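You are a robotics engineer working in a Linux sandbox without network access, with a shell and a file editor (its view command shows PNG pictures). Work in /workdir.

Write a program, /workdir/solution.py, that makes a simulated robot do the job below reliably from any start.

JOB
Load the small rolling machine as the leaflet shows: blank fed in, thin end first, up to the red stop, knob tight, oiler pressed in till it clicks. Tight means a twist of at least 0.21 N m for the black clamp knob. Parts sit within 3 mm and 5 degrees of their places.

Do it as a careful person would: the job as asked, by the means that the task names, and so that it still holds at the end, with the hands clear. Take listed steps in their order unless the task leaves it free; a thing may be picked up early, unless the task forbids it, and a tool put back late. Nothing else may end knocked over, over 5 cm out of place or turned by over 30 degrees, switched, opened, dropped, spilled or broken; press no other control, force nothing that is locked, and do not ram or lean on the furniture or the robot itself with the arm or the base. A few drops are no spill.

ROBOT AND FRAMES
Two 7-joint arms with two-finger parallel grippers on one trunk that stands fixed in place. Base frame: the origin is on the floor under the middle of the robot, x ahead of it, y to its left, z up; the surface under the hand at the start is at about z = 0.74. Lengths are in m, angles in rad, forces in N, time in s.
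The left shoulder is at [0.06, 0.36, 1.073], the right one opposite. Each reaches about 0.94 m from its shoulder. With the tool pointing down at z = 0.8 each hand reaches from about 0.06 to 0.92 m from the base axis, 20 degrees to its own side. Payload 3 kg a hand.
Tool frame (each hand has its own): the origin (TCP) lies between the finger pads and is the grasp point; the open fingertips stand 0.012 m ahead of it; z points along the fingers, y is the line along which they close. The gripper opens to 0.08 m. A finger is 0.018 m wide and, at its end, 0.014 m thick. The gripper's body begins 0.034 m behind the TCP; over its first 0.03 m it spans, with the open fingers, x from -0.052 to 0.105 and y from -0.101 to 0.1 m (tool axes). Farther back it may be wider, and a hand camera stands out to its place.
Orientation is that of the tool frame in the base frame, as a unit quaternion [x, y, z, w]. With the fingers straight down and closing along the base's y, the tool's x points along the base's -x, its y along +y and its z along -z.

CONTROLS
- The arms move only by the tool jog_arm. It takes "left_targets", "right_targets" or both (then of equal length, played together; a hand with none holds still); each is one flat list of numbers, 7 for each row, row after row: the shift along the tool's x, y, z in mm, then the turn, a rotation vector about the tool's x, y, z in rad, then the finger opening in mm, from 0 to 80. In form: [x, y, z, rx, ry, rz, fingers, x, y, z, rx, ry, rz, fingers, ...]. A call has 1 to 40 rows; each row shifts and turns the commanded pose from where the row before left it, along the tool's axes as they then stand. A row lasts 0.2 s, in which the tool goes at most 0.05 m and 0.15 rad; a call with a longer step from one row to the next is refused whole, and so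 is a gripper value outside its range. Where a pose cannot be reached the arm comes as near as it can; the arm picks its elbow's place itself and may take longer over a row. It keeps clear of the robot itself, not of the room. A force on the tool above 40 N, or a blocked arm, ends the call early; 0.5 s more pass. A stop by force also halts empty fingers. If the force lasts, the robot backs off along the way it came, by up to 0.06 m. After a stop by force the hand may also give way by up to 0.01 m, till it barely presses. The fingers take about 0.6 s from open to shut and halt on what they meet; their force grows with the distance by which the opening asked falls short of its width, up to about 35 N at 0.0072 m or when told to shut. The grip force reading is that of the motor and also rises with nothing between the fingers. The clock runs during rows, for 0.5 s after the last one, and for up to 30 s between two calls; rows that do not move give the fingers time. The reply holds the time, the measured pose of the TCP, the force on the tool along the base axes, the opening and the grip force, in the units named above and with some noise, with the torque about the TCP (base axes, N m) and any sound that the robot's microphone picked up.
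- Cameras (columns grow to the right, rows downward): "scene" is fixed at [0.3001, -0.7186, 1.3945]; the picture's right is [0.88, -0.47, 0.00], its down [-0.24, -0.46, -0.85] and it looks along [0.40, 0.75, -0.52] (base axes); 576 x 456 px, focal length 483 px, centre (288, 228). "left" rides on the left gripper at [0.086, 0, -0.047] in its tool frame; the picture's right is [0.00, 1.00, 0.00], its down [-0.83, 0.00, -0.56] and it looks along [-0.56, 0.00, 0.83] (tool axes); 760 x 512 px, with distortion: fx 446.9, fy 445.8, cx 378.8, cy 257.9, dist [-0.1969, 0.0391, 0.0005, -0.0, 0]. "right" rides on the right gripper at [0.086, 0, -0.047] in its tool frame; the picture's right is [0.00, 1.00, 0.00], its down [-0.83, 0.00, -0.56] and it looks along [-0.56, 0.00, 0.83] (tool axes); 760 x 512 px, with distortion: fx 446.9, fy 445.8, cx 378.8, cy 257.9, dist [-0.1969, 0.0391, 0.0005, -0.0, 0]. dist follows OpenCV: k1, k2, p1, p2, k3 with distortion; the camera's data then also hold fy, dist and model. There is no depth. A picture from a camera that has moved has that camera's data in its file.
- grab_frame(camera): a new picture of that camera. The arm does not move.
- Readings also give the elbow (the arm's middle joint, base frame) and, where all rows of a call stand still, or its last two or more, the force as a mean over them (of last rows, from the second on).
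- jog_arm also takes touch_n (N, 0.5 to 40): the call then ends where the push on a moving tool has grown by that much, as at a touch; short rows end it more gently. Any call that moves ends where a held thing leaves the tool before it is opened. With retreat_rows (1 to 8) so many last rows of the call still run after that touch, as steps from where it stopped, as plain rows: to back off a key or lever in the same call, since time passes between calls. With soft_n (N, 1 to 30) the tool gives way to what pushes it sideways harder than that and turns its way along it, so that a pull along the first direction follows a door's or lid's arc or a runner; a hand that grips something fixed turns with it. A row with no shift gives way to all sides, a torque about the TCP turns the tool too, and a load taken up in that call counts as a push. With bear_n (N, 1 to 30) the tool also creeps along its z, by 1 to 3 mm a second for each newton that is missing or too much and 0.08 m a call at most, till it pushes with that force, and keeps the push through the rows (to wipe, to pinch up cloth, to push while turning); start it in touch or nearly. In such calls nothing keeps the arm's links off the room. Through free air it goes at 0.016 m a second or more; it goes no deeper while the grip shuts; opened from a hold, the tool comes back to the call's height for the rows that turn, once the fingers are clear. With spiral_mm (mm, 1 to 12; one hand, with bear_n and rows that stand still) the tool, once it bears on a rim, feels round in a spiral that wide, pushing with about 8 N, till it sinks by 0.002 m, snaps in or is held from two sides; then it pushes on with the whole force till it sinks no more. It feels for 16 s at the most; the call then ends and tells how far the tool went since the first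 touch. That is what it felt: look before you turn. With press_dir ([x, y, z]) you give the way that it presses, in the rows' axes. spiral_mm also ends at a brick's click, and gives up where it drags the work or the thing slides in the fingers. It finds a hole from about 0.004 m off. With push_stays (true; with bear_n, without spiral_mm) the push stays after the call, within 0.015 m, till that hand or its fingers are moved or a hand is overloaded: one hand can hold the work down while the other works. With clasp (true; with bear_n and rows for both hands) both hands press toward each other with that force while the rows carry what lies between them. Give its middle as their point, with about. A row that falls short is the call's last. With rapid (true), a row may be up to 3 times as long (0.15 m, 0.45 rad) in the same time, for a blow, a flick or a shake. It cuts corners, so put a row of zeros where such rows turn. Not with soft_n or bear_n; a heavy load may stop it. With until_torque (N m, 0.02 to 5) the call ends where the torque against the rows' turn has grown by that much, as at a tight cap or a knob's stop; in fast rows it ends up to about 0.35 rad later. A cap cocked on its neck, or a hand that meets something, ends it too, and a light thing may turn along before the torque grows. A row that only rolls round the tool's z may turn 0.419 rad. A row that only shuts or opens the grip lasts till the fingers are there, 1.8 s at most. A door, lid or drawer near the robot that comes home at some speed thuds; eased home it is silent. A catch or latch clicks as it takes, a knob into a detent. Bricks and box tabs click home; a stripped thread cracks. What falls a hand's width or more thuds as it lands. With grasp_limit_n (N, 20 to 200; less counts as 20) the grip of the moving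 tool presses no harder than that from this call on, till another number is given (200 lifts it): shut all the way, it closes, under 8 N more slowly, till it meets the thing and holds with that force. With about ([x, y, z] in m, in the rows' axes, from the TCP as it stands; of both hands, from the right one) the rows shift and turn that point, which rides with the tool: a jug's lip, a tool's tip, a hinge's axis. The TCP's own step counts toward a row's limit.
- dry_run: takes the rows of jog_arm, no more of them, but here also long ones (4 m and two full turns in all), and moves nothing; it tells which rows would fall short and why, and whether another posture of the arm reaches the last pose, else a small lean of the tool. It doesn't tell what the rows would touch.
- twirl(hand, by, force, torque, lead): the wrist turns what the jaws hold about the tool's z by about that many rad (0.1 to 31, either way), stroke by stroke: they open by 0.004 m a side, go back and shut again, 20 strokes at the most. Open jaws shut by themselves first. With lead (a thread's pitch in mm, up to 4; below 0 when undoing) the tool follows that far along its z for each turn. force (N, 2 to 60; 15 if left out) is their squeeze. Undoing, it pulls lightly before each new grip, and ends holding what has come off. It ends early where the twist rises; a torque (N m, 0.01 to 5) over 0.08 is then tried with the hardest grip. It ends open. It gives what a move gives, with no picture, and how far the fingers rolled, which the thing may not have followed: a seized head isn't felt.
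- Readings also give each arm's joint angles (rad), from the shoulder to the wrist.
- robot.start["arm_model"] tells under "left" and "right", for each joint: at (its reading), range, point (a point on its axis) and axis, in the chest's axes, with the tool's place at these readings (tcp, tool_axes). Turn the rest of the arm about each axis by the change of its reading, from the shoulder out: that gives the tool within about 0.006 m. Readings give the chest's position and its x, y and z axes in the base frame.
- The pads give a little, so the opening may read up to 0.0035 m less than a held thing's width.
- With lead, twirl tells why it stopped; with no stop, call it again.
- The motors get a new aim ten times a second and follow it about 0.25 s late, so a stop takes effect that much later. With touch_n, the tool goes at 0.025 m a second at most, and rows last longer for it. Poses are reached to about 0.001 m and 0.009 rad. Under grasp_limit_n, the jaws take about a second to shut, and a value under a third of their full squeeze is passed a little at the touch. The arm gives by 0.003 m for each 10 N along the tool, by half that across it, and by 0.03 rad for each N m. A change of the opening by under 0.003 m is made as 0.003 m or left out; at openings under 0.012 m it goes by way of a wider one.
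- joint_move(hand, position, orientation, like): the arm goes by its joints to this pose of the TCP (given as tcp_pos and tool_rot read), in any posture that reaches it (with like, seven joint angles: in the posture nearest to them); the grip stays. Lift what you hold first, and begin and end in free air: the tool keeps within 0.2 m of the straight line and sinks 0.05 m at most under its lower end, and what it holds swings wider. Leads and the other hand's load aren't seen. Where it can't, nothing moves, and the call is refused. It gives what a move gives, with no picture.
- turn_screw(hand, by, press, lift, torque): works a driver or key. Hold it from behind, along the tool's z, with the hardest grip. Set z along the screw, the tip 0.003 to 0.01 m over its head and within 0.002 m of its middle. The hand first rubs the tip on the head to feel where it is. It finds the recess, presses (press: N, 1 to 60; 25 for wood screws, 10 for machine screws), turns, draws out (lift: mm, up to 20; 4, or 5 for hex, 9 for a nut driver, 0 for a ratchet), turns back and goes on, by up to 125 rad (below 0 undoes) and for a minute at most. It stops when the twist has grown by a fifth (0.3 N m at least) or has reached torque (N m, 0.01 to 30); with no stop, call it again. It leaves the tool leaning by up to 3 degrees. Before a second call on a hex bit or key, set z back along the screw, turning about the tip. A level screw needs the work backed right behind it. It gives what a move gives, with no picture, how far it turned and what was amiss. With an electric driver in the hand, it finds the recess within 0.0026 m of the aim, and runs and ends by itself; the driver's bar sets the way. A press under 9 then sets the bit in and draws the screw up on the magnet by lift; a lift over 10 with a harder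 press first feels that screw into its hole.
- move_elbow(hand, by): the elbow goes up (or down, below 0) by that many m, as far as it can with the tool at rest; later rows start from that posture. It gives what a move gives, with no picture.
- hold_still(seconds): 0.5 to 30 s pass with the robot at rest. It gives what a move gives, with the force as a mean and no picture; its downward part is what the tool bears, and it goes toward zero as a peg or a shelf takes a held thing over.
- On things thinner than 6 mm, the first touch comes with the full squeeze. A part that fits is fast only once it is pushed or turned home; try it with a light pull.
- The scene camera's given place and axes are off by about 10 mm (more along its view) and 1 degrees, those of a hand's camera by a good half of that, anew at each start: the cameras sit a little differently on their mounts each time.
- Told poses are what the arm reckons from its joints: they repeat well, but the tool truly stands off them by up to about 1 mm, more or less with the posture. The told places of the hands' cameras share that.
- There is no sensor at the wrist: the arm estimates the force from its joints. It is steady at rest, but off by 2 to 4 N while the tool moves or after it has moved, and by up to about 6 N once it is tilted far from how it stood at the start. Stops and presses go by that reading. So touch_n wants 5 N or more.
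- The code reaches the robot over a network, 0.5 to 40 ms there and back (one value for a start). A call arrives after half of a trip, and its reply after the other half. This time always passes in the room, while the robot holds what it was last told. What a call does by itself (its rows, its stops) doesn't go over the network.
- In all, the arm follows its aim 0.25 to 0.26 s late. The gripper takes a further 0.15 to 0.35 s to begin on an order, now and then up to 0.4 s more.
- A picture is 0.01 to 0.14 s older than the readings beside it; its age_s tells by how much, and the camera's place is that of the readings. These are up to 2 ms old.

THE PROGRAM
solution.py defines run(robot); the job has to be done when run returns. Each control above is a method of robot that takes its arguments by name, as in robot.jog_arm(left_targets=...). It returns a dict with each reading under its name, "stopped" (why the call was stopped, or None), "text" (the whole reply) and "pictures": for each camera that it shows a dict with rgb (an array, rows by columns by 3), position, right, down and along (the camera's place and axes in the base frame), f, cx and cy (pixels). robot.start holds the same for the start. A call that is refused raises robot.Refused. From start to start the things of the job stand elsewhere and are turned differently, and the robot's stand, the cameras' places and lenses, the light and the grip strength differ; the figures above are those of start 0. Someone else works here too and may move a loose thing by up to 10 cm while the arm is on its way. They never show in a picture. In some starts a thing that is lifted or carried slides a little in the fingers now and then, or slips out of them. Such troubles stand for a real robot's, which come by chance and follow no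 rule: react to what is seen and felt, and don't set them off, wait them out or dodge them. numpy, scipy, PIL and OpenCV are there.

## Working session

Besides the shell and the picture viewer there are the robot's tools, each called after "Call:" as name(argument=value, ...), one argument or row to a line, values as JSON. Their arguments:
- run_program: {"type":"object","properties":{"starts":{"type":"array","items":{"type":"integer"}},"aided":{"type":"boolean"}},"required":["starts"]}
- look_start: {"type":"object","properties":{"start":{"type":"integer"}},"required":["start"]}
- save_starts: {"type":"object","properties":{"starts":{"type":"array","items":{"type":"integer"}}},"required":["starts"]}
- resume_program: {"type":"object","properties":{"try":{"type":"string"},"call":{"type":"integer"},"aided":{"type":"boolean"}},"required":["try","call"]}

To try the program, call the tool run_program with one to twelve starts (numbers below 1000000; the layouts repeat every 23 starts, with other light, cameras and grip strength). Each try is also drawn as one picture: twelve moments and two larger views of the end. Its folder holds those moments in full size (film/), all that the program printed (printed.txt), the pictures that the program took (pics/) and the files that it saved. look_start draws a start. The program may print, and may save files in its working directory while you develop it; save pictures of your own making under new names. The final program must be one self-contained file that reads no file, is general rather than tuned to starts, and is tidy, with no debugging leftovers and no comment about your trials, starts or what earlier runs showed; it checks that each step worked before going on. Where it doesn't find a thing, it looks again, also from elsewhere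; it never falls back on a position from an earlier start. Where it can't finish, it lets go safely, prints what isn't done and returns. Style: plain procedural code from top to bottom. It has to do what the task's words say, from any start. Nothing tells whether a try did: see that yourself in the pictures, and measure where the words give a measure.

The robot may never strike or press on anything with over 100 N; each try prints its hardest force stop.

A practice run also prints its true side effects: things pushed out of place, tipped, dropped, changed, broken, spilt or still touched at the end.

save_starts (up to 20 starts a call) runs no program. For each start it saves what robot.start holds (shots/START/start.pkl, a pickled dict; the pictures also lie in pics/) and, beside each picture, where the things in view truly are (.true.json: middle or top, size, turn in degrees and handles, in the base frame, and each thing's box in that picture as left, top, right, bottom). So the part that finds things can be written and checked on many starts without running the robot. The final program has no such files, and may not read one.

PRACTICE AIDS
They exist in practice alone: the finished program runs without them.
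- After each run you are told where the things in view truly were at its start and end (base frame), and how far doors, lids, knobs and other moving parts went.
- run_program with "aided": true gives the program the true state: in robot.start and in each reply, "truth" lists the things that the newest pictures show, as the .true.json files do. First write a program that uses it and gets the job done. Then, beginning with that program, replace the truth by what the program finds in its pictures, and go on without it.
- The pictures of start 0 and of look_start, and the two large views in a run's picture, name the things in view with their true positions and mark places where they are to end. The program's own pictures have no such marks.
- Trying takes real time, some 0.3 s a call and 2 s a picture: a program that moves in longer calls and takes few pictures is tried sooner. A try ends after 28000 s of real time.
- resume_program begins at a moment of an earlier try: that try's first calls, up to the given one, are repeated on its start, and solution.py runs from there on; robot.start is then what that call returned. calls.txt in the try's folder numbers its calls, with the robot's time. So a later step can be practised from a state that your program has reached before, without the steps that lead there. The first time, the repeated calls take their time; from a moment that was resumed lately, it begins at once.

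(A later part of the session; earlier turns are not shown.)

```bash
cd /workdir; cat src/85_steps.py src/90_job.py
```

```text
# ---------------------------------------------------------------- the steps of the leaflet

# For each kind of part: the way in which it enters its place, how far, and how far short of it the jaws let go.
ENTRY = {"rest": (-EZ, 6, 0), "stop": (-EZ, 12, 0), "bush": (EY, 26, 8), "blank": (-EZ, 14, 0), "pusher": (-EZ, 76, 0),
         "knob": (-EZ, 8, 8), "oiler": (-EZ, 9, 0), "guard": (-EZ, 12, 0)}
TIP = 4.5                             # the degrees by which the guard is tipped as it enters


def machine_way(way):
    return SCENE["machine"][:3, :3] @ way


def drop_off(name):
    """Where the jaws let go of the part."""
    way, _, short = ENTRY[kind(name)]
    return frame(-machine_way(way * short + EY * FEED * (name == "blank"))) @ place_of(name)


def in_place(name):
    return max(np.array(apart(name, PARTS[name], place_of(name))) / (3.8, 6.0)) < 1 or name == "knob" and started(name)


def started(name):
    """Whether the part is in its place, or on the way into it."""
    if name not in WAY_IN:
        return in_place(name)
    own, (first, last) = inv(place_of(name)) @ PARTS[name], WAY_IN[name]
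    return np.hypot(*own[:2, 3]) < 3.5 and first < own[2, 3] < last and angle_between(own[:3, 2], EZ) < 6


def end_options(name, left_out=()):
    """The grasps with which the part can be brought into its place, and the knob turned there."""
    way, depth, short = ENTRY[kind(name)]
    end, before = drop_off(name), -machine_way(way) * (depth - short + 4)
    others = surroundings(name, *left_out)
    changes = {"bush": [frame(before)], "knob": spun(np.eye(4), end[:3, 3], (-50, 50)),
               "guard": [tipped(end, 0, 3, -4, TIP)]}.get(name, ())
    poses = spun(end, end[:3, 3], range(0, 60, 10) if name == "knob" else (0,))
    return options(name, poses, obstacle_map(others + [(model_of(name), end)]),
                   [(change, np.eye(4), obstacle_map(others)) for change in changes], (end[:3, 3] + before, height_map(others)))


def watch(name, views, changes=(np.eye(4),)):
    """Fits a part on the machine to close views, trying these changes of its pose; gives the machine as seen there."""
    machine = steadied(views)
    fit = fit_near(name, [machine @ inv(SCENE["machine"]) @ PARTS[name] @ change for change in changes], views)
    log("   watch", name, "%.2f" % fit["merit"], p6(inv(machine @ PLACES[name]) @ nearest_twin(name, fit["pose"], place_of(name))))
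    if fit["merit"] < SEEN:
        lose(name)
        raise Trouble(f"the {name} is not where it was left")
    PARTS[name] = SCENE["machine"] @ inv(machine) @ fit["pose"]
    return machine


def widest_stroke(hand, tool, centre):
    """The longest clockwise turn, up to 210 degrees, that the hand can make about the stud, as tool poses."""
    tools = spun(tool, centre, np.arange(720, 0, -7.5))
    tight = room_for(hand, tools, np.full(len(tools), 33.0), obstacle_map(surroundings("knob")))[0]
    runs = ndimage.label((strain(hand, tools) < 2.5) & np.isfinite(tight))[0]
    stroke = tools[runs == np.bincount(runs, minlength=2)[1:].argmax() + 1]
    return stroke[max(len(stroke) - 29, 0) // 2:][:29]


def start_thread(plan):
    """Sets the held knob on the stud and turns it, till a light pull shows that the thread has caught."""
    hand = plan["hand"]
    stroke = widest_stroke(hand, tool_for(hand, plan["end"]), plan["end"][:3, 3])[:21]
    if len(stroke) < 5:
        raise Trouble("the hand cannot turn the knob as it holds it")
    for u, v, _ in offsets(5):
        goal = shift(u, v, 0) @ bring({**plan, "end": stroke[0] @ HELD[hand][1]}, -EZ, 0)
        move(hand, [tool_for(hand, raised(goal, 3))])
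        feel(hand, tool_for(hand, raised(goal, -3)), 6, 1.5)
        log("   on stud", bool(LINK["reply"]["stopped"]), p6(inv(goal) @ held_pose(hand)), reading(hand, "force"), len(stroke))
        follow(hand, spun(AIM[hand], goal[:3, 3], -7.5 * np.arange(1, len(stroke))), until_torque=0.5)
        low = tool_pose(hand)
        log("   turned", p6(inv(goal) @ held_pose(hand)), reading(hand, "force"))
        follow(hand, [low, raised(low, 2), raised(low, 4)], still=2)
        log("   pull", p6(inv(goal) @ held_pose(hand)), reading(hand, "force"))
        if tool_pose(hand)[2, 3] - low[2, 3] < 2.3:
            follow(hand, [low])
            return
    raise Trouble("the knob's thread does not catch")


def tipped(goal, x, y, z, tilt):
    """The change that tips the guard about its feet's near corners, and sets these so far off their slots' rims."""
    corner = frame(goal[:3, 3], SCENE["machine"][:3, :3]) @ shift(0, -28, 0)
    return corner @ shift(x, y, 12 + z) @ turn(EX, tilt) @ inv(corner)


def tip_in(hand, goal):
    """Sets the guard's feet into their slots corners first, and rights it against the slots' ends; gives the goal as found."""
    def tool(*place):
        return tool_for(hand, tipped(goal, *place) @ goal)

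    for x in (0, -1, 1, -2, 2, -0.5, 0.5, -1.5, 1.5, -3, 3):
        move(hand, line(AIM[hand], tool(x, 2.5, 2.5, TIP), 4, 0.03))
        feel(hand, tool(x, 2.5, -3, TIP), 6, 2.2)
        log("   tip", x, p6(inv(tool(x, 2.5, 0, TIP) @ HELD[hand][1]) @ held_pose(hand)), reading(hand, "force"))
        if tool_pose(hand)[2, 3] < tool(x, 2.5, -1.7, TIP)[2, 3]:
            follow(hand, [tool(x, y, -2.5, TIP) for y in (1, -0.5, -2, -3.5)]
                   + [tool(x, -3.5, -2.5, TIP * s) for s in (0.75, 0.5, 0.25, 0)])
            log("   level", p6(inv(goal) @ held_pose(hand)), reading(hand, "force"))
            follow(hand, [tool(x, -3, -4, 0), tool(x, -2, -5.5, 0), tool(x, -1, -7, 0)], touch_n=9)
            log("   righted", p6(inv(goal) @ held_pose(hand)), reading(hand, "force"))
            if short_of(hand, goal, -EZ) < 7:
                return frame(machine_way(EX) * x) @ goal
        move(hand, line(AIM[hand], raised(AIM[hand], 7), 3.6), still=1)
        look_at_load(hand)
    raise Trouble("the guard does not go into its slots")


def insert(plan):
    """Carries the held part to its opening and feels it in."""
    hand, name = plan["hand"], plan["name"]
    way, depth, short = ENTRY[kind(name)]
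    way, depth = machine_way(way), depth - short
    goal = bring(plan, way, depth)
    if name == "blank":
        feel(hand, tool_for(hand, goal), 6)
    elif name == "bush":
        slide_in(hand, find_opening(hand, goal, way, depth, 7, offsets(13)), way, depth)
    elif name == "pusher":
        goal = find_opening(hand, goal, way, depth, 8, offsets(37))
        feel(hand, tool_for(hand, raised(goal, 12)), 15, 4)
        if short_of(hand, goal, way) > 16:
            raise Trouble("the pusher sticks on the stud")
        push_home(hand, find_opening(hand, goal, way, 6, 3.5, offsets(5, 0.7), 5), way, 10)
    elif name == "oiler":
        HEARD.clear()
        feel(hand, tool_for(hand, raised(find_opening(hand, goal, way, depth, 3.5, offsets(37)), -11)), 28, 1.5)
    elif name == "stop":
        push_home(hand, find_opening(hand, goal, way, depth, 6, offsets(39, 1.0, (0, 4.5, -4.5))), way, 10)
    elif name == "guard":
        push_home(hand, tip_in(hand, goal), way, 10)
    else:
        push_home(hand, find_opening(hand, goal, way, depth, 3.5, offsets(9), 3.5), way, 10)
    log("   left at", p6(inv(goal) @ held_pose(hand)), reading(hand, "force"))


def put_in(plan):
    """Leaves the held part in its place, or on the way into it, and sees that it stays there."""
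    hand, name = plan["hand"], plan["name"]
    start_thread(plan) if name == "knob" else insert(plan)
    view = let_go(hand, plan["release"])
    changes = [shift(0, 0, z) for z in ((0, -4, 4, 8) if name in WAY_IN else (0,))]
    watch(name, [view] if shows(view, name) else views_round(middle_of(name)), changes)


def still_to_go(name):
    """How far a part that enters along its own axis stands short of its place."""
    return abs((inv(place_of(name)) @ PARTS[name])[2, 3])


def get_behind(name, rear, way, changes):
    """Sets the shut fingers behind a part, after a look at it; gives the hand and its pose when the part is home."""
    short = still_to_go(name)
    cost, hand, tool = fingers_at(carry(place_of(name), [(0, 0, rear)]) - way * short, way, short, *obstacles_round(name))
    if np.isinf(cost):
        raise Trouble(f"the fingers cannot get at the {name}")
    home = frame(way * short) @ tool
    JAWS[hand] = 50.0
    travel(hand, hover(hand, frame(-way * 8) @ tool))
    view = snap(hand)
    if shows(view, name):
        home = watch(name, [view], changes) @ inv(SCENE["machine"]) @ home
    if not started(name):
        raise Trouble(f"the {name} does not lie as it should")
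    behind = frame(-way * (still_to_go(name) + 8)) @ home
    set_jaws(hand, 0)
    move(hand, line(AIM[hand], hover(hand, behind)))
    lower(hand, behind)
    return hand, home


def stand_back(hand, name, way, changes):
    """Draws the fingers back from a part that they have pushed, and sees whether it is home."""
    move(hand, line(AIM[hand], frame(-way * 12) @ tool_pose(hand), 4))
    rise(hand)
    JAWS[hand] = 50.0
    follow(hand, [], still=2)
    PARTS[name] = place_of(name)
    views = [snap(hand)]
    watch(name, views if shows(views[0], name) else views_round(middle_of(name)), changes)
    if still_to_go(name) > 1.8:
        raise Trouble(f"the {name} is not yet home")


def push_bush():
    way, changes = machine_way(EY), [shift(0, 0, z) for z in (0, -4, -8)]
    hand, home = get_behind("bush", -12, way, changes)
    feel(hand, frame(way * 7) @ home, 22)
    log("   bush pushed", LINK["reply"]["stopped"], p6(tool_pose(hand))[:3] - home[:3, 3], reading(hand, "force"))
    stand_back(hand, "bush", way, changes)


def feed_blank():
    way = machine_way(EY)
    changes = [shift(0, 0, z) @ turn(EX, flip) for flip in (0, 180) for z in (0, -4, 4, -8, 8, -14, 14, -20, 20)]
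    hand, home = get_behind("blank", -150, way, changes)
    stopped = feel(hand, frame(-way * 5) @ home, 14, 4)
    log("   blank pushed", stopped, p6(tool_pose(hand))[:3] - home[:3, 3], reading(hand, "force"))
    PARTS["blank"] = frame(way * ((tool_pose(hand)[:3, 3] - home[:3, 3]) @ way)) @ place_of("blank")
    if stopped:
        raise Trouble("the blank sticks")
    feel(hand, frame(way * 0.6) @ home, 8, 2.8)
    log("   blank home", p6(tool_pose(hand))[:3] - home[:3, 3], reading(hand, "force"))
    stand_back(hand, "blank", way, changes[:5])


def tighten_knob():
    """Turns the knob stroke by stroke, till it is down on the pusher and no longer follows the fingers."""
    centre, turns = carry(place_of("knob"), (0, 0, 20)), [turn(EZ, yaw) for yaw in (0, 15, 30, 45)]
    strokes = [(hand, widest_stroke(hand, frame(centre) @ DOWN @ turn(EY, lean), centre), abs(lean))
               for hand in JAWS for lean in (0, 10, -10, 20, -20, 30, -30)]
    hand, stroke, _ = max(strokes, key=lambda s: len(s[1]) - s[2] / 3)
    log("   strokes", hand, len(stroke), _)
    if len(stroke) < 5:
        raise Trouble("no hand can turn the knob")
    JAWS[hand] = 48.0
    travel(hand, hover(hand, stroke[0]))
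    stroke = watch("knob", [snap(hand)], turns) @ inv(SCENE["machine"]) @ stroke
    lower(hand, stroke[0])
    watch("knob", [snap(hand)], turns)
    idle = 0
    for _ in range(80):
        before = PARTS["knob"]
        rows = len(stroke) - 1 if still_to_go("knob") > 1.5 else 12 if len(stroke) > 12 and not idle else 4
        set_jaws(hand, 0)
        follow(hand, stroke[1:rows + 1], until_torque=0.4)
        log("   stroke", rows, bool(LINK["reply"]["stopped"]), reading(hand, "force"), reading(hand, "torque"), width(hand), reading(hand, "grip_force"))
        set_jaws(hand, 48)
        reached = int(np.argmin([miss(pose, tool_pose(hand))[1] for pose in stroke]))
        move(hand, stroke[reached::-1], still=1)
        watch("knob", [snap(hand)], turns)
        idle = idle + 1 if still_to_go("knob") < 1.2 and apart("knob", PARTS["knob"], before)[1] < 10 else 0
        if idle == 2:
            mark_("tight")
            return rise(hand)
    raise Trouble("the knob does not get tight")


def clicked():
    return any(word in sound for sound in HEARD for word in ("snap", "click"))


def press_oiler():
    """Presses on the oiler's cap with the shut fingers, unless it has clicked already."""
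    if not clicked():
        changes = [shift(0, 0, z) for z in (0, 3)]
        hand, home = get_behind("oiler", 46, -EZ, changes)
        feel(hand, raised(home, -14), 31, 1.2)
        log("   oiler pressed", LINK["reply"]["stopped"], p6(tool_pose(hand))[:3] - home[:3, 3], reading(hand, "force"))
        stand_back(hand, "oiler", -EZ, changes)
    if not clicked():
        raise Trouble("the oiler has not clicked")


FINISH = {"bush": push_bush, "blank": feed_blank, "knob": tighten_knob, "oiler": press_oiler}

# ---------------------------------------------------------------- making room

FUMBLES = {}                          # for each part, how often in a row it could not be picked up
AWKWARD = 11.0                        # the cost from which it is worth moving another part out of the way


def covered(name, pose, margin, left_out):
    """Whether another loose part stands over this one at that pose, or within the margin of doing so."""
    heights = height_map([(model_of(n), PARTS[n]) for n in loose_parts() if n != name and n not in left_out])
    points = carry(pose, SKINS[kind(name)])
    return (height_at(widened(heights, margin), points) > points[:, 2].clip(SCENE["bench"]) + 12).any()


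def taking_cost(name, left_out=()):
    return np.inf if covered(name, PARTS[name], 0, left_out) else least(start_options(name, left_out))


def fitting_cost(name, left_out=()):
    if covered(name, drop_off(name), 30 if name == "blank" else 12, left_out):
        return np.inf
    return least(end_options(name, left_out))


def neighbours(name, pose, within):
    """The other loose parts that come so near to this one at that pose, the nearest first."""
    points = carry(pose, SKINS[kind(name)][::7])[:, None, :2]
    gaps = {other: np.linalg.norm(points - carry(PARTS[other], SKINS[kind(other)][::7])[:, :2], axis=-1).min()
            for other in loose_parts() if other != name}
    return sorted([other for other in gaps if gaps[other] < within], key=gaps.get)


def hindrance(name, pose, cost_of):
    """The loose part without which it would be clearly easier to handle this one at that pose, if there is one."""
    cost = cost_of(name)
    near = neighbours(name, pose, 150) if cost > AWKWARD else []
    for left_out in [[other] for other in near] + [near] * (len(near) > 1):
        if cost_of(name, left_out) < cost - 3:
            return left_out[0]
    return next(iter(neighbours(name, pose, 40)), None) if np.isinf(cost) else None


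def hemmed_in_by(name):
    """A later part that would be hard to take once this one is fitted, if there is one."""
    for other in neighbours(name, place_of(name), 110):
        now = taking_cost(other, loose_parts())
        lying, PARTS[name] = PARTS[name], place_of(name)
        DONE.append(name)
        then = taking_cost(other, loose_parts())
        PARTS[DONE.pop()] = lying
        if then > max(AWKWARD, now + 3):
            return other
    return None


def next_move(name):
    """The next move toward getting this part fitted: the part to move, the plan for it, and how that ends."""
    other = hindrance(name, drop_off(name), fitting_cost) or hemmed_in_by(name)
    mover, spared = other or name, set()
    for _ in range(2):
        blocker = hindrance(mover, PARTS[mover], taking_cost)
        if blocker is None:
            break
        mover, spared = blocker, (spared | {mover}) - {blocker}
    starts, aside = start_options(mover), other or mover != name
    if np.isinf(least(starts)) or FUMBLES.get(mover, 0) >= 3:
        return mover, None, nudge
    ends = end_options(mover, loose_parts() if aside else ())
    direct = best_move(mover, starts, ends)
    if aside or np.isinf(direct["cost"]) or direct["askew"]:
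        direct = {"cost": np.inf}
    detour = by_way_of_bench(mover, starts, ends, spared) if direct["cost"] > 9 else {"cost": np.inf}
    log("   plan", name, "via", other, mover, direct.get("hand"), "direct %.1f detour %.1f" % (direct["cost"], detour["cost"]))
    if np.isinf(min(direct["cost"], detour["cost"])):
        return mover, None, nudge
    if direct["cost"] < detour["cost"] + 3:
        return mover, direct, put_in
    return mover, detour, set_down


def choose_rest():
    """The two rests are alike: the one that is easier to take goes in first."""
    rests = ["front rest", "rear rest"]
    if not any(started(name) for name in rests) and taking_cost(rests[1]) < taking_cost(rests[0]):
        PARTS.update(zip(rests, [PARTS[name] for name in reversed(rests)]))


# ---------------------------------------------------------------- the job

TRIES = 15                            # attempts at one step before it is given up


def work_on(name):
    """One attempt to get a part fitted, from wherever it is."""
    free_hands()
    for _ in range(6):
        find_missing()
        if name == "front rest" and "rear rest" not in DONE:
            choose_rest()
        if started(name):
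            mark_("finish " + name)
            return FINISH[name]() if name in FINISH else None
        mover, plan, finish = next_move(name)
        if plan is None:
            FUMBLES[mover] = 0
            nudge(mover)
        else:
            FUMBLES[mover] = FUMBLES.get(mover, 0) + 1
            pick(plan)
            FUMBLES[mover] = 0
            finish(plan)
    raise Trouble(f"the {name} has not got to its place")


def free_hands():
    """After a trouble: puts down what is still held, and lifts both hands clear."""
    for hand in JAWS:
        if hand in HELD:
            if feel(hand, hover(hand, tool_pose(hand)), 14, 4):
                let_go(hand, width(hand) + 12)
            else:
                put_back(hand)
        elif miss(tool_pose(hand), hover(hand, tool_pose(hand)))[0] > 31 or JAWS[hand] < width(hand) - 4:
            if JAWS[hand] < width(hand) - 4:
                set_jaws(hand, width(hand) + 12)
            try:
                rise(hand)
            except OutOfReach:
                unwind(hand)


def get_bearings(views):
    """Looks the bench over, and finds the machine, the leaflet and the parts; the views so far tell where to look."""
    free_hands()
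    for hand in JAWS:
        find_tint(hand, views)
    SCENE["machine"] = spot_machine(views, SCENE["bench"])[1]
    views[:] = survey()
    for hand in JAWS:
        find_tint(hand, views)
        find_mount(hand, views)
    machine = calibrate(spot_machine(views, SCENE["bench"])[1], views, [])
    log(p6(machine), [p6(m) for m in MOUNT.values()], edge_support(MACHINE, machine, views, []))
    if min(edge_support(MACHINE, machine, [v for v in views if v["hand"] == hand], [])[0] for hand in JAWS) < 0.45:
        raise Trouble("the machine is not to be made out")
    SCENE.update(machine=machine, bench=machine[2, 3])
    SCENE.update(leaflet=find_leaflet(views), top=find_top(views))
    SCENE["ground"] = height_map(surroundings(*PARTS))
    for name in SEARCH_ORDER:
        find(name, views)


def inspect():
    """Looks the loaded machine over; a part that is not in its place counts as not done."""
    views = views_round(carry(SCENE["machine"], (0, -200, 60))) + views_round(carry(SCENE["machine"], (0, 0, 80)))
    for name in PLACES:
        fit = best_fit(kind(name), [PARTS[name]], views, surroundings(name))
        PARTS[name] = fit["pose"]
        log("   inspect", name, "%.2f" % fit["merit"], np.round(apart(name, fit["pose"], place_of(name)), 1))
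        if fit["merit"] < 0.2 or not in_place(name):
            DONE.remove(name)
            lose(name)


def attempt(what, step, *arguments):
    """Runs a step, and tells whether it went without trouble."""
    try:
        step(*arguments)
    except Trouble as trouble:
        log("TROUBLE", trouble)
        print(f"{what}: {trouble}")
        return False
    return True


def load_machine():
    """Works through the leaflet, trying each step again after a trouble, and looks the result over."""
    tries = dict.fromkeys(PLACES, 0)
    while len(DONE) < len(PLACES):
        name = next(n for n in PLACES if n not in DONE)
        tries[name] += 1
        if tries[name] > TRIES:
            return
        mark_(name)
        if attempt(name, work_on, name):
            DONE.append(name)
        if len(DONE) == len(PLACES):
            attempt("last look", inspect)


def withdraw():
    free_hands()
    for hand in JAWS:
        park(hand)


def run(robot):
    views = connect(robot)
    if any(attempt("first look", get_bearings, views) for _ in range(3)):
        load_machine()
    if not any(attempt("withdrawing", withdraw) for _ in range(3)):
        print("The hands could not be drawn clear.")
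    left = [name for name in PLACES if name not in DONE]
    print(f"Not done: {', '.join(left)}." if left else "The machine is loaded.")
```

```bash
cd /workdir; cat src/30_see.py; cat tools/close.py
```

```text
# ---------------------------------------------------------------- pictures

TOLD = {}                             # each camera's pose in its tool's frame, as it is told
MOUNT = {"left": np.eye(4), "right": np.eye(4)}       # how each camera truly sits, against how it is told


def make_view(hand, picture, tool, opening):
    """A hand camera's picture with its place, the fingers that hide a part of it, and its colour slopes."""
    if hand not in TOLD:
        u, _, vt = np.linalg.svd(np.array([picture["right"], picture["down"], picture["along"]], float).T)
        TOLD[hand] = inv(tool) @ frame(np.array(picture["position"]) * 1000, u @ vt)
    rgb = cv2.GaussianBlur(picture["rgb"].astype(np.float32), (0, 0), 0.7)
    level = cv2.blur(cv2.dilate(rgb, np.ones((9, 9))) + cv2.erode(rgb, np.ones((9, 9))), (3, 3)) / 2 + 25
    gx, gy = (cv2.Sobel(rgb, cv2.CV_32F, *d, scale=1 / 8) / level for d in ((1, 0), (0, 1)))
    slopes = np.dstack([(a * b).mean(2) for a, b in ((gx, gx), (gx, gy), (gy, gy))])
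    tx, ty = (cv2.GaussianBlur(g[..., 0] - g[..., 2], (0, 0), 0.8) for g in (gx, gy))
    return {"hand": hand, "told": tool @ TOLD[hand], "off": np.eye(4),
            "focal": np.array([picture["f"], picture.get("fy", picture["f"])]),
            "centre": np.array([picture["cx"], picture["cy"]]), "dist": np.array(picture["dist"], float),
            "tool": tool, "fingers": [(FINGER, tool @ turn(EZ, a) @ shift(0, opening / 2, 0)) for a in (0, 180)],
            "rgb": rgb, "slopes": slopes, "tint slopes": 0.04 * slopes + 5 * np.dstack([tx * tx, tx * ty, ty * ty])}


def camera(view):
    return view["told"] @ MOUNT[view["hand"]] @ view["off"]


def project(view, points):
    """The pixels of these points, and which of them lie in the picture."""
    local = carry(inv(camera(view)), points)
    depth = np.maximum(local[..., 2], 1.0)
    x, y = (local[..., 0] / depth).clip(-1.5, 1.5), (local[..., 1] / depth).clip(-1.5, 1.5)
    k1, k2, p1, p2, k3 = view["dist"]
    r2 = x * x + y * y
    bulge = 1 + r2 * (k1 + r2 * (k2 + r2 * k3))
    pixels = np.stack([x * bulge + 2 * p1 * x * y + p2 * (r2 + 2 * x * x),
                       y * bulge + 2 * p2 * x * y + p1 * (r2 + 2 * y * y)], -1) * view["focal"] + view["centre"]
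    inside = (local[..., 2] > 20) & (pixels > 4).all(-1) & (pixels < np.array(view["rgb"].shape[1::-1]) - 5).all(-1)
    return pixels, inside


def sample(image, pixels):
    flat = pixels.reshape(-1, 2).astype(np.float32)
    padded = np.resize(flat, (len(flat) // 1024 + 1, 1024, 2)) if len(flat) else np.zeros((1, 1, 2), np.float32)
    values = cv2.remap(image, padded, None, cv2.INTER_LINEAR, borderMode=cv2.BORDER_REPLICATE)
    return values.reshape(-1, *image.shape[2:])[:len(flat)].reshape(pixels.shape[:-1] + image.shape[2:])


def seen_edges(model, pose, view, others):
    """The model's edge points that this view shows: their numbers, places, pixels and normals in the picture."""
    eye = camera(view)[:3, 3]
    to_eye = carry(inv(pose), eye) - model["at"]
    front1, front2 = (to_eye * model["n1"]).sum(1) > 0, (to_eye * model["n2"]).sum(1) > 0
    index = np.nonzero((front1 != front2) | (model["sharp"] & front1))[0]
    points = carry(pose, model["at"][index])
    pixels, keep = project(view, points)
    for other, other_pose in [(model, pose)] + view["fingers"] + others:
        keep[keep] = ~hidden_by(other, other_pose, points[keep], eye)
    index, points, pixels = index[keep], points[keep], pixels[keep]
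    way = project(view, points + model["way"][index] @ pose[:3, :3].T)[0] - pixels
    normals = way[:, ::-1] * (1, -1) / (np.linalg.norm(way, axis=1, keepdims=True) + 1e-9)
    return index, points, pixels, normals


def edge_strength(view, pixels, normals):
    xx, xy, yy = np.moveaxis(sample(view["slopes"], pixels), -1, 0)
    nx, ny = normals[..., 0], normals[..., 1]
    across = np.maximum(xx * nx * nx + 2 * xy * nx * ny + yy * ny * ny, 0)
    return np.sqrt(across) - np.sqrt(np.maximum(xx + yy - across, 0))


def best_slide(view, pixels, normals, slide):
    """The shift of a whole outline, up to slide pixels, that lays most of it on edges."""
    pixels, normals = pixels[::len(pixels) // 400 + 1], normals[::len(pixels) // 400 + 1]
    steps = np.arange(-slide, slide + 1.0)
    strength = edge_strength(view, pixels[:, None] + steps[:, None] * normals[:, None], normals[:, None])
    strength = ndimage.gaussian_filter1d(strength.clip(0, 0.08), 1.0, axis=1)
    shifts = np.stack(np.meshgrid(steps, steps), -1).reshape(-1, 2)
    shifts = shifts[np.linalg.norm(shifts, axis=1) <= slide]
    gain = strength[np.arange(len(pixels)), np.round(shifts @ normals.T).astype(int) + slide].sum(1)
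    return shifts[(gain * (1 - 0.1 * np.linalg.norm(shifts, axis=1) / slide)).argmax()]


def match_edges(model, pose, view, others, reach, slide=0):
    """Looks across each edge point, up to reach pixels, for the edge in the picture.

    Gives the points, the pixels by which a shift of each would move it, its offset and a weight."""
    if model is MODELS["blank"] and pose[2, 3] < SCENE["bench"] + 16:
        model, view = BLANK_CORE, {**view, "slopes": view["tint slopes"]}
    if any(part["clear"] for part in model["solids"]):    # clear panes show faintly
        view = {**view, "slopes": 6 * view["slopes"]}
    index, points, pixels, normals = seen_edges(model, pose, view, others)
    slid = best_slide(view, pixels, normals, slide) if slide and len(index) else np.zeros(2)
    steps = np.arange(-reach - 1.0, reach + 2)
    strength = edge_strength(view, (pixels + slid)[:, None] + steps[:, None] * normals[:, None], normals[:, None])
    before, here, after = strength[:, :-2], strength[:, 1:-1], strength[:, 2:]
    merit = np.where((here > before) & (here >= after), np.sqrt(here.clip(0, 0.15)), 0)
    best = (merit * np.exp(-(steps[1:-1] / reach) ** 2)).argmax(1)
    pick = np.arange(len(best)), best
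    bend = np.minimum(before[pick] - 2 * here[pick] + after[pick], -1e-9)
    offset = normals @ slid + steps[1:-1][best] + (0.5 * (before[pick] - after[pick]) / bend).clip(-0.5, 0.5)
    weight = np.where(merit[pick] > 0, ((here[pick] - 0.008) / 0.03).clip(0, 1), 0)
    slope = np.stack([((project(view, points + e)[0] - pixels) * normals).sum(1) for e in np.eye(3)], 1)
    return {"index": index, "points": points, "slope": slope, "offset": offset, "weight": weight}


def twist_rows(found, pose):
    """How the offsets change as the points shift along and turn about the axes of that pose."""
    axes = pose[:3, :3]
    return np.hstack([found["slope"] @ axes, np.cross(found["points"] - pose[:3, 3], found["slope"]) @ axes])


def robust_step(rows, offset, weight, stiffness, drift, scale):
    """The step that removes the offsets, held back by a spring to where the fit began; strays count little."""
    step = np.zeros(rows.shape[1])
    for ease in (8, 3, 1.5, 1, 1):
        w = weight / (1 + ((offset - rows @ step) / (scale * ease)) ** 2) ** 2
        step = np.linalg.solve((rows.T * w) @ rows + np.diag(stiffness), rows.T @ (w * offset) - stiffness * drift)
    return step


def find_mount(hand, views):
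    """Sets a camera's mount roughly, by where its pictures show the pads of the open fingers."""
    views = [v for v in views if v["hand"] == hand]
    MOUNT[hand] = np.eye(4)
    steady = cv2.GaussianBlur(np.median([v["slopes"] for v in views], axis=0), (0, 0), 2.5)
    view = {**views[0], "fingers": [], "slopes": steady}
    fingers = [(pad, pose) for pad, (_, pose) in zip(PADS, views[0]["fingers"])]
    points = np.vstack([carry(pose, pad["at"][::2]) for pad, pose in fingers])
    ways = np.vstack([pad["way"][::2] @ pose[:3, :3].T for pad, pose in fingers])
    shifts = np.mgrid[-21:21.1:1.4, -21:21.1:1.4, -32:32.1:2].reshape(3, -1).T
    points = points - (shifts @ view["told"][:3, :3].T)[:, None]
    pixels, inside = project(view, points)
    along = project(view, points + ways)[0] - pixels
    normals = along[..., ::-1] * (1, -1) / np.linalg.norm(along, axis=-1, keepdims=True)
    gain = (edge_strength(view, pixels, normals).clip(0, 0.1) * inside).sum(1)
    MOUNT[hand] = shift(*shifts[gain.argmax()])


def calibrate(machine, views, others):
    """Fits the machine's pose, both cameras' mounts and each view's small error of pose together."""
    hands = list(MOUNT)
    spread = np.r_[50, 50, 3, 1e-4, 1e-4, 0.1, np.tile([10, 10, 15, 0.012, 0.012, 0.012], 2),
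                   np.tile([0.6, 0.6, 0.6, 8e-4, 8e-4, 8e-4], len(views))]
    for reach, slide in ((3, 20), (3, 12), (3, 6), (3, 3), (3, 0), (2, 0), (2, 0)):
        rows, offset, weight = [], [], []
        for i, view in enumerate(views):
            bare = {**view, "fingers": [], "off": np.eye(4)}
            found = [match_edges(MACHINE, machine, view, others, reach, slide)]
            found += [match_edges(pad, pose, bare, [], reach, slide // 3) for pad, (_, pose) in zip(PADS, view["fingers"])]
            for edges in found:
                row = np.zeros((len(edges["offset"]), len(spread)))
                mount = 6 + 6 * hands.index(view["hand"])
                row[:, mount:mount + 6] = -twist_rows(edges, camera(view))
                if edges is found[0]:
                    row[:, :6], row[:, 18 + 6 * i:24 + 6 * i] = twist_rows(edges, machine), row[:, mount:mount + 6]
                rows.append(row), offset.append(edges["offset"]), weight.append(edges["weight"])
        drift = np.concatenate([np.zeros(6)] + [np.r_[p[:3, 3], rotvec(p)]
                                                for p in [MOUNT[h] for h in hands] + [v["off"] for v in views]])
        step = robust_step(np.vstack(rows), np.concatenate(offset), 0.2 * np.concatenate(weight),
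                           spread ** -2.0, drift, 0.5 + max(reach, slide / 2) / 3).reshape(-1, 6)
        machine = nudged(machine, step[0])
        for hand, change in zip(hands, step[1:3]):
            MOUNT[hand] = nudged(MOUNT[hand], change)
        for view, change in zip(views, step[3:]):
            view["off"] = nudged(view["off"], change)
    return machine


def refine(model, pose, views, others, spread, passes, axes=np.eye(3), pivot=None):
    """Fits a thing's pose to the pictures; spread tells how far it may be off along and about these axes."""
    origin = frame(carry(pose, model["middle"]) if pivot is None else pivot, axes)
    drift = np.zeros(6)
    for reach, slide in passes:
        found = [match_edges(model, pose, v, others, reach, slide) for v in views]
        step = robust_step(np.vstack([twist_rows(f, origin) for f in found]),
                           np.concatenate([f["offset"] for f in found]),
                           0.3 * np.concatenate([f["weight"] for f in found]),
                           np.asarray(spread, float) ** -2, drift, 0.5 + reach / 3)
        moved = nudged(origin, step)
        pose, origin, drift = moved @ inv(origin) @ pose, frame(moved[:3, 3], axes), drift + step
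    return pose


def edge_support(model, pose, views, others):
    """The share of the model's visible edges that the pictures bear out, and how many points were in view."""
    found = [match_edges(model, pose, v, others, 2) for v in views]
    good = np.concatenate([f["weight"] * np.exp(-(f["offset"] / 1.2) ** 2) for f in found])
    return good.sum() / max(len(good), 1), len(good)


def traced(model, pose, view, others):
    """The model with only those edge points that this view shows, each moved onto its edge in the picture."""
    found = match_edges({**model}, pose, view, others, 2)
    good = found["weight"] > 0.5
    slope = found["slope"][good]
    at = carry(inv(pose), found["points"][good] + slope * (found["offset"][good] / (slope ** 2).sum(1))[:, None])
    to_eye = carry(inv(pose), camera(view)[:3, 3]) - at
    return {**model, "at": at, "way": model["way"][found["index"][good]], "n1": to_eye, "n2": -to_eye,
            "sharp": np.ones(len(at), bool), "slack": 1.0}


# ---------------------------------------------------------------- colours

BENCH_TINT = {}                       # the bench's colour in each camera, against which all others are judged
CELL = 4.0
PLAN_X, PLAN_Y = np.arange(440, 1090, CELL), np.arange(-780, 660, CELL)
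PLAN = np.stack(np.meshgrid(PLAN_X, PLAN_Y, indexing="ij"), -1)


def outline_mask(view, things, grow):
    """The pixels that these things cover."""
    mask = np.zeros(view["rgb"].shape[:2], np.uint8)
    for model, pose in things:
        for part in model["solids"]:
            corners = carry(pose, part["corners"])
            if len(corners) <= 12:
                share = np.linspace(0, 1, 7)[:, None, None, None]
                corners = (corners * share + corners[:, None] * (1 - share)).reshape(-1, 3)
            corners = corners[carry(inv(camera(view)), corners)[:, 2] > 10]
            if len(corners) > 2:
                cv2.fillConvexPoly(mask, cv2.convexHull(project(view, corners)[0].round().astype(np.int32)), 1)
    return cv2.dilate(mask, np.ones((2 * grow + 1,) * 2, np.uint8)) > 0


def find_tint(hand, views):
    """Notes the bench's colour as this camera shows it: the warmest that fills a good share of its pictures."""
    level = np.log(np.vstack([view["rgb"][::3, ::3].reshape(-1, 3) for view in views if view["hand"] == hand]) + 6)
    lit = level[level[:, 1] > np.percentile(level[:, 1], 30)]
    tint = lit[:, :1] - lit[:, 1:]
    BENCH_TINT[hand] = np.median(tint[tint[:, 1] > np.percentile(tint[:, 1], 75)], axis=0)


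def colours(view):
    """For each colour of the job, where the picture shows it."""
    if "colours" not in view:
        level = np.log(view["rgb"] + 6)
        rg, rb = np.moveaxis(level[..., :1] - level[..., 1:] - BENCH_TINT[view["hand"]], -1, 0)
        bench = (np.abs(rg) < 0.07) & (np.abs(rb) < 0.15)
        light = level[..., 1] - np.median(level[..., 1][bench] if bench.mean() > 0.02 else level[..., 1])
        red = rg > 0.62
        green = (rg < -0.35) & (rb - rg > -0.12)
        blue = (rb < -0.8) & (rb - rg < -0.33)
        plain = (rb < -0.17) & ~green & ~blue
        view["free"] = ~outline_mask(view, view["fingers"], 12)
        view["colours"] = {"red": red, "green": green, "blue": blue, "bench": bench,
                           "gold": ((rb > 0.25) | (rg > 0.14)) & ~red,
                           "black": plain & (light < -0.55), "grey": plain & (light > -0.7)}
    return view["colours"]


def colour_votes(view, colour, points, blind=None):
    """For each point whether the picture shows that colour there, and whether it can tell."""
    shown = colours(view)[colour]
    pixels, counts = project(view, points)
    column, row = np.moveaxis(np.where(counts[..., None], pixels, 0).round().astype(int), -1, 0)
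    counts &= view["free"][row, column] if blind is None else (view["free"] & ~blind)[row, column]
    return shown[row, column] & counts, counts


def plan_view(views, colour, heights, blinds=None):
    """Over the bench, the share of the pictures that show that colour at these heights."""
    points = np.dstack([PLAN, np.broadcast_to(heights, PLAN.shape[:2])])
    votes = [colour_votes(v, colour, points, b) for v, b in zip(views, blinds or [None] * len(views))]
    return (np.sum([v[0] for v in votes], 0) / (np.sum([v[1] for v in votes], 0) + 0.3)).astype(np.float32)


def best_overlay(patches, yaws, z):
    """Where a pattern of rectangles, each on its plan view and with its weight, fits best: the score and the pose."""
    size = int(max(np.abs(box).max() for _, box, _ in patches) * 1.2 / CELL) + 2
    x, y = np.meshgrid(*[np.arange(-size, size + 1) * CELL] * 2, indexing="ij")
    best = -np.inf, None
    for yaw in yaws:
        c, s = np.cos(np.radians(yaw)), np.sin(np.radians(yaw))
        u, v = c * x + s * y, c * y - s * x
        score = 0
        for plan, (x0, x1, y0, y1), weight in patches:
            kernel = ((u >= x0) & (u <= x1) & (v >= y0) & (v <= y1)).astype(np.float32)
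            score = score + cv2.filter2D(plan, -1, kernel * weight / kernel.sum(), borderType=cv2.BORDER_CONSTANT)
        if score.max() > best[0]:
            best = score.max(), shift(*PLAN[np.unravel_index(score.argmax(), score.shape)], z) @ turn(EZ, yaw)
    return best


def spot_machine(views, bench_z):
    """The machine by its pattern: a bright rail with dark pockets, the dark lid and the black rack beside it."""
    grey, black = (plan_view(views, c, bench_z + RAIL_Z) for c in ("grey", "black"))
    low_bench, low_black = (plan_view(views, c, bench_z + 2) for c in ("bench", "black"))
    lid = plan_view(views, "black", bench_z + 123)
    return best_overlay([(grey, (-30, 44, -180, -120), 0.2), (grey, (-92, -60, -20, 10), 0.1),
                         *[(black, (-18, 18, y - 10, y + 10), 0.1) for y in (*REST_YS, STUD[1])],
                         (lid, (-88, 88, 120, 205), 0.15), (low_black, (-120, -80, -365, -75), 0.1),
                         (low_black, (-178, -132, 20, 125), 0.1), (low_bench, (-30, 44, -335, -315), 0.05)],
                        range(-12, 13, 3), bench_z)


exec(open('/workdir/tools/lib.py').read())
def draw(v,pts,z,box,im=None,col=(255,0,255)):
    if im is None: im=cv2.resize((v['rgb'].clip(0,255)/255)**0.7*255,None,fx=z,fy=z,interpolation=cv2.INTER_CUBIC).clip(0,255).astype(np.uint8)[:,:,::-1].copy()
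    for a in project(v,pts)[0]: cv2.circle(im,tuple(np.round(((a+0.5)*z-0.5)*16).astype(int)),26,col,-1,cv2.LINE_AA,4)
    return im
def crop(im,z,box): return im[max(0,box[1]*z):box[3]*z,max(0,box[0]*z):box[2]*z]
def load(run,n):
    v=load_view(glob.glob(f'/workdir/runs/{run}*')[0]+f'/v{n:03d}.pkl',True)
    held=[(model_of(nm),v['tool']@ih) for nm,ih in HELD.values()]
    SCENE['machine']=steadied([{**v,'fingers':v['fingers']+held}])
    return v,held
def around(v,pts,m=12):
    p=project(v,pts)[0];return [int(x) for x in (*np.maximum(p.min(0)-m,0),*np.minimum(p.max(0)+m,(760,512)))]
def tile(ims,h=520):
    cv2.imwrite('/tmp/o.png',np.hstack([cv2.resize(i,None,fx=h/i.shape[0],fy=h/i.shape[0],interpolation=cv2.INTER_AREA) for i in ims]))
def show(v,model,pose,z=6,m=12,others=None):
    _,pts,_,_=seen_edges(model,pose,v,[] if others is None else others)
    return crop(draw(v,pts,z,None),z,around(v,carry(pose,model['corners']),m))
import re
def views_of(run,c0,c1):
    out=[]
    for l in open(glob.glob(f'/workdir/runs/{run}*')[0]+'/log.txt'):
        m=re.match(r'\s*[\d.]+ #(\d+)\s+\[view (\d+)',l)
        if m and c0<=int(m[1])<=c1: out.append(int(m[2]))
    return out
```

```bash
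cd /workdir; cat src/20_models.py; cat tools/ed.py
```

```text
# ---------------------------------------------------------------- the things of the job
# The machine's frame lies on the bench top; its y is the way in which the blank is fed.

AXIS_Z, FLOOR_Z = 70.0, 16.0          # heights of the feed axis and of all pockets' floors
RAIL_Z, PLATE_Z = 22.0, 28.0
REST_YS = (-102.0, -198.0)
STUD = np.array([23.0, -258.0, 92.0])
SOCKET = np.array([0.0, -7.0, 109.4])
STOP_Y, GUARD_Y, HOLDER_Y, PUSHER_X = 88.0, 44.0, -20.0, 11.0

MACHINE = make_model([
    block(-35, 48, -301, -22, 0, FLOOR_Z, False),
    block(-33.5, 47.1, -300.1, -23, FLOOR_Z, RAIL_Z, False),
    block(-98, 98, -22, 210, 0, FLOOR_Z, False),
    block(-96, 96, -23.8, 115.8, FLOOR_Z, PLATE_Z),
    block(-90, 90, 118, 208, FLOOR_Z, 118, False),
    dull(block(-93.7, 93.2, 115, 209.3, 117.6, 122.6)),
    block(-26, 26, HOLDER_Y, 6.1, PLATE_Z, 100.2),
    lathe(SOCKET, EZ, [(-9.2, 8), (0, 8)]),
    lathe(STUD, EZ, [(-76, 3.9), (0, 3.9)]),
    *[lathe((x, 0, AXIS_Z), EY, profile, False, 12) for x in (-42, 42)
      for profile in ([(25, 37), (65, 37)], [(65, 10), (110, 10)], [(109, 19), (118, 19)], [(17, 16), (25, 16)])],
    dull(block(-122, -78, -370.3, -70, 0.4, 4)),
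    *vee(-100, 17, 13, 16, -143, -127, 4, 29, False), *vee(-100, 17, 13, 16, -313, -297, 4, 29, False),
    dull(block(-181.1, -128.9, 16.2, 128.1, 0.4, 4)),
    lathe((-155, 38, 0), EZ, [(4, 10.6), (15.5, 10.6)]),
    *vee(-155, 22, 18, 8, 100, 123, 4, 26, False),
], [
    mark([(-33.5, -24, RAIL_Z), (-33.5, -300.1, RAIL_Z), (47.1, -300.1, RAIL_Z), (47.1, -24, RAIL_Z)], EZ)[:3],
    *[pocket(0, y, RAIL_Z, 40.8, 24.8) for y in REST_YS], pocket(PUSHER_X, STUD[1], RAIL_Z, 50.8, 36.8),
    pocket(0, STOP_Y, PLATE_Z, 20.8, 20.8), *[pocket(x, GUARD_Y, PLATE_Z, 5.9, 57.4) for x in (-86.5, 86.5)],
    hole(SOCKET, EZ, 4.4), hole((0, HOLDER_Y, AXIS_Z), -EY, 14.5),
    *[hole((x, y, PLATE_Z + 0.3), EZ, 4.5) for x in (-84, 84) for y in (-10, 102)],
], 3.0)


# Each part's z is its axis or its upright; standing parts have their origin under the foot.
def turned(*profiles):
    return [lathe((0, 0, 0), EZ, profile) for profile in profiles]


def footed(outline, half, chamfer):
    """A prism along y whose foot is chamfered; the outline lists (x, z), and x = 0 is a cut through the part."""
    foot = [(x - np.sign(x) * chamfer, side * (half - chamfer), 0) for x, z in outline if z == 0 for side in (-1, 1)]
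    return solid(foot + [(x, side * half, max(z, chamfer)) for x, z in outline for side in (-1, 1)])


def lobes(profile):
    """A grip with six lobes, as three pairs; the profile lists (height, mean radius)."""
    angles = np.array([-38, -30, -15, -7.5, 0, 7.5, 15, 30, 38])
    bulge = np.where(np.abs(angles) > 30, 0.85, 1 + 0.077 * np.cos(np.radians(6 * angles)))
    return [solid([turn(EZ, a + pair + side)[:3, 0] * radius * b + EZ * z
                   for z, radius in profile for a, b in zip(angles, bulge) for side in (0, 180)]) for pair in (0, 60, 120)]


MODELS = {
    "rest": make_model([footed([(0, 0), (s * 20, 0), (s * 20, 57), (s * 13.3, 57), (0, 43.9)], 11.95, 1.3) for s in (-1, 1)]),
    "stop": make_model([footed([(-9.8, 0), (9.8, 0), (9.8, 88), (-9.8, 88)], 9.8, 2)]
                       + turned([(88, 9), (92, 13), (109.9, 13), (112, 11.1)])),
    "bush": make_model(turned([(-12, 16.9), (0, 16.9)], [(0, 13), (24.7, 13), (26.2, 11.5)]), [hole((0, 0, -12), -EZ, 11.5)]),
    "blank": make_model(turned([(-150, 6), (-149, 7.05), (-100, 7.05)], *[[(z, 7.05), (z + 45, 7.05)] for z in range(-100, 80, 45)],
                               [(80, 7.05), (126.1, 7.05), (130, 4.4)], [(130, 4.4), (149.1, 4.4), (150, 3.5)])),
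    "pusher": make_model([footed([(-25.1, 0), (25.1, 0), (25.1, 68), (-25.1, 68)], 18.05, 1.3),
                          lathe((-11, 0, 54), EY, [(18, 7), (31.1, 7), (34.8, 5.1)])], [hole((12, 0, 68), EZ, 4.8)]),
    "knob": make_model(turned([(0, 8.9), (10, 8.9)]) + lobes([(10, 15.85), (20.8, 15.85), (24, 13.1)])),
    "oiler": make_model(turned([(0, 2.9), (0.8, 3.7), (9.1, 3.7)], [(9.1, 8), (14.2, 8)], [(14.2, 8), (17.1, 12), (20.2, 12)],
                               [(20.2, 11.85), (40.3, 11.85)], [(40.3, 12), (43.4, 12), (46, 4)])),
    "guard": make_model([dull(block(-89.4, 89.4, s * 24.2, s * 27.9, 102, 103.75)) for s in (-1, 1)]
                        + turned([(102, 6.9), (109, 6.9)], [(109, 6.9), (111.8, 11.9), (123.9, 11.9), (126, 10.1)])
                        + [{**dull(pane), "clear": True} for pane in (block(-89.2, -84.25, -27.45, 27.45, 0, 101.7),
                                                                      block(84.25, 89.2, -27.45, 27.45, 0, 101.7),
                                                                      block(-89, 89, -27.4, 27.4, 97.5, 101.7, False))]),
}

# On the bench the blank's flanks mirror the wood, and only this core stands out, by its tint.
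BLANK_CORE = make_model(turned([(-150, 6.2), (127, 6.2), (130, 3.9)], [(130, 3.9), (150, 3.9)]))

# Each part's colour, with the solids that have it, and into how many like sectors it falls about its z.
PAINT = {"rest": ("green", [0, 1]), "stop": ("red", [0, 1]), "bush": ("gold", [0, 1]), "blank": ("grey", range(7)),
         "pusher": ("blue", [0]), "knob": ("black", [1, 2, 3]), "oiler": ("gold", [0, 1, 2, 3, 4]), "guard": ("gold", [0, 1, 3])}
SECTORS = {"rest": 2, "stop": 4, "bush": 36, "blank": 36, "pusher": 1, "knob": 6, "oiler": 36, "guard": 2}

# The ways in which each part can lie, as turns from its upright; the first is how it is laid out.
STANCES = {"rest": [(EX, 0), (EX, 90), (EY, 90), (EX, 180)], "stop": [(EX, 0), (EX, 88), (EX, 180)],
           "bush": [(EX, 99), (EX, 0), (EX, 180)], "blank": [(EX, 90)],
           "pusher": [(EX, 0), (EX, 90), (EY, 90), (EY, -90), (EX, 180), (EX, -65)],
           "knob": [(EX, 0), (EX, 180), (EX, 52), (EX, 90)], "oiler": [(EX, 90), (EX, 180)], "guard": [(EX, 0), (EX, 90)]}

# The ways in which it may be put down: those that are steady, and some from which it tips into a steady one.
PUT_DOWN = {**STANCES, "pusher": STANCES["pusher"][:5], "oiler": STANCES["oiler"][:1],
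            "bush": STANCES["bush"] + [(EX, 82)], "knob": STANCES["knob"] + [(EX, 102)]}

# Where each part belongs, in the machine's frame and in the leaflet's order.
PLACES = {"front rest": shift(0, REST_YS[0], FLOOR_Z), "rear rest": shift(0, REST_YS[1], FLOOR_Z),
          "stop": shift(0, STOP_Y, FLOOR_Z), "bush": shift(0, HOLDER_Y, AXIS_Z) @ turn(EX, -90),
          "blank": shift(0, STOP_Y - 160, AXIS_Z) @ turn(EX, -90), "pusher": shift(PUSHER_X, STUD[1], FLOOR_Z),
          "knob": shift(*STUD[:2], FLOOR_Z + 68), "oiler": shift(*(SOCKET - 9 * EZ)), "guard": shift(0, GUARD_Y, FLOOR_Z)}

LEAFLET = make_model([prism([(0, 0), (0, 3), (189, 265), (193, 265), (193, 0)], -210, 210)], spacing=5.0)

# The hand in the tool's frame, and one finger with its pad on the plane y = 0.
HAND = make_model([
    solid([(x * a, y * b, z) for a in (-1, 1) for b in (-1, 1)
           for x, y, z in ((17, 95, -34), (20, 101, -42), (21, 102, -100), (32, 32, -98), (16, 100, -126))], False),
    block(-52, -20, -17, 17, -83, -45, False),
    prism([(74, -56), (94, -44), (107, -66), (88, -80)], -14, 14, False),
    prism([(86, -58), (90, -70), (28, -100), (24, -88)], -6, 6, False),
    lathe((0, 0, 0), EZ, [(-150, 48), (-106, 48)], False, 12),
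    block(-30, 30, -90, 90, -152, -106, False),
])
FINGER = make_model([
    block(-9, 9, 0, 14, -6, 12, False),
    solid([(x * a, y, z) for a in (-1, 1)
           for x, y, z in ((9, 0, -6), (9, 14, 0), (10.5, 8, -22), (10.5, 26, -20), (10.5, 8, -34), (10.5, 26.5, -34))], False),
])
FINGER["slack"] = -1.5


# The sharp edges of each finger's black pad, on the side that the camera sees.
PAD_EDGES = [((8.65, 9.5, -4), (8.65, 9.5, 7)), ((-6, 7.8, -6.35), (6, 7.8, -6.35)),
             ((8.55, 3, 9.8), (8.55, 7, 9.8)), ((-8.8, 3, -5.6), (-8.8, 7, -5.6))]
PADS = [make_model([block(-1, 1, 4, 5, 0, 1, False)],
                   [[(*np.multiply(edge, (side, 1, 1)), *[unit((side, 0, -1))] * 2) for edge in PAD_EDGES]], 1.0)
        for side in (1, -1)]
def sub(f,a,b,n=1):
    s=open(f).read();assert s.count(a)>=1,(f,a);open(f,'w').write(s.replace(a,b) if n==0 else s.replace(a,b,n))
G='src/10_geom.py';M='src/20_models.py';V='src/30_see.py';R='src/40_room.py';O='src/50_move.py';F='src/60_find.py';P='src/70_plan.py';A='src/80_act.py';S='src/85_steps.py';J='src/90_job.py'
```

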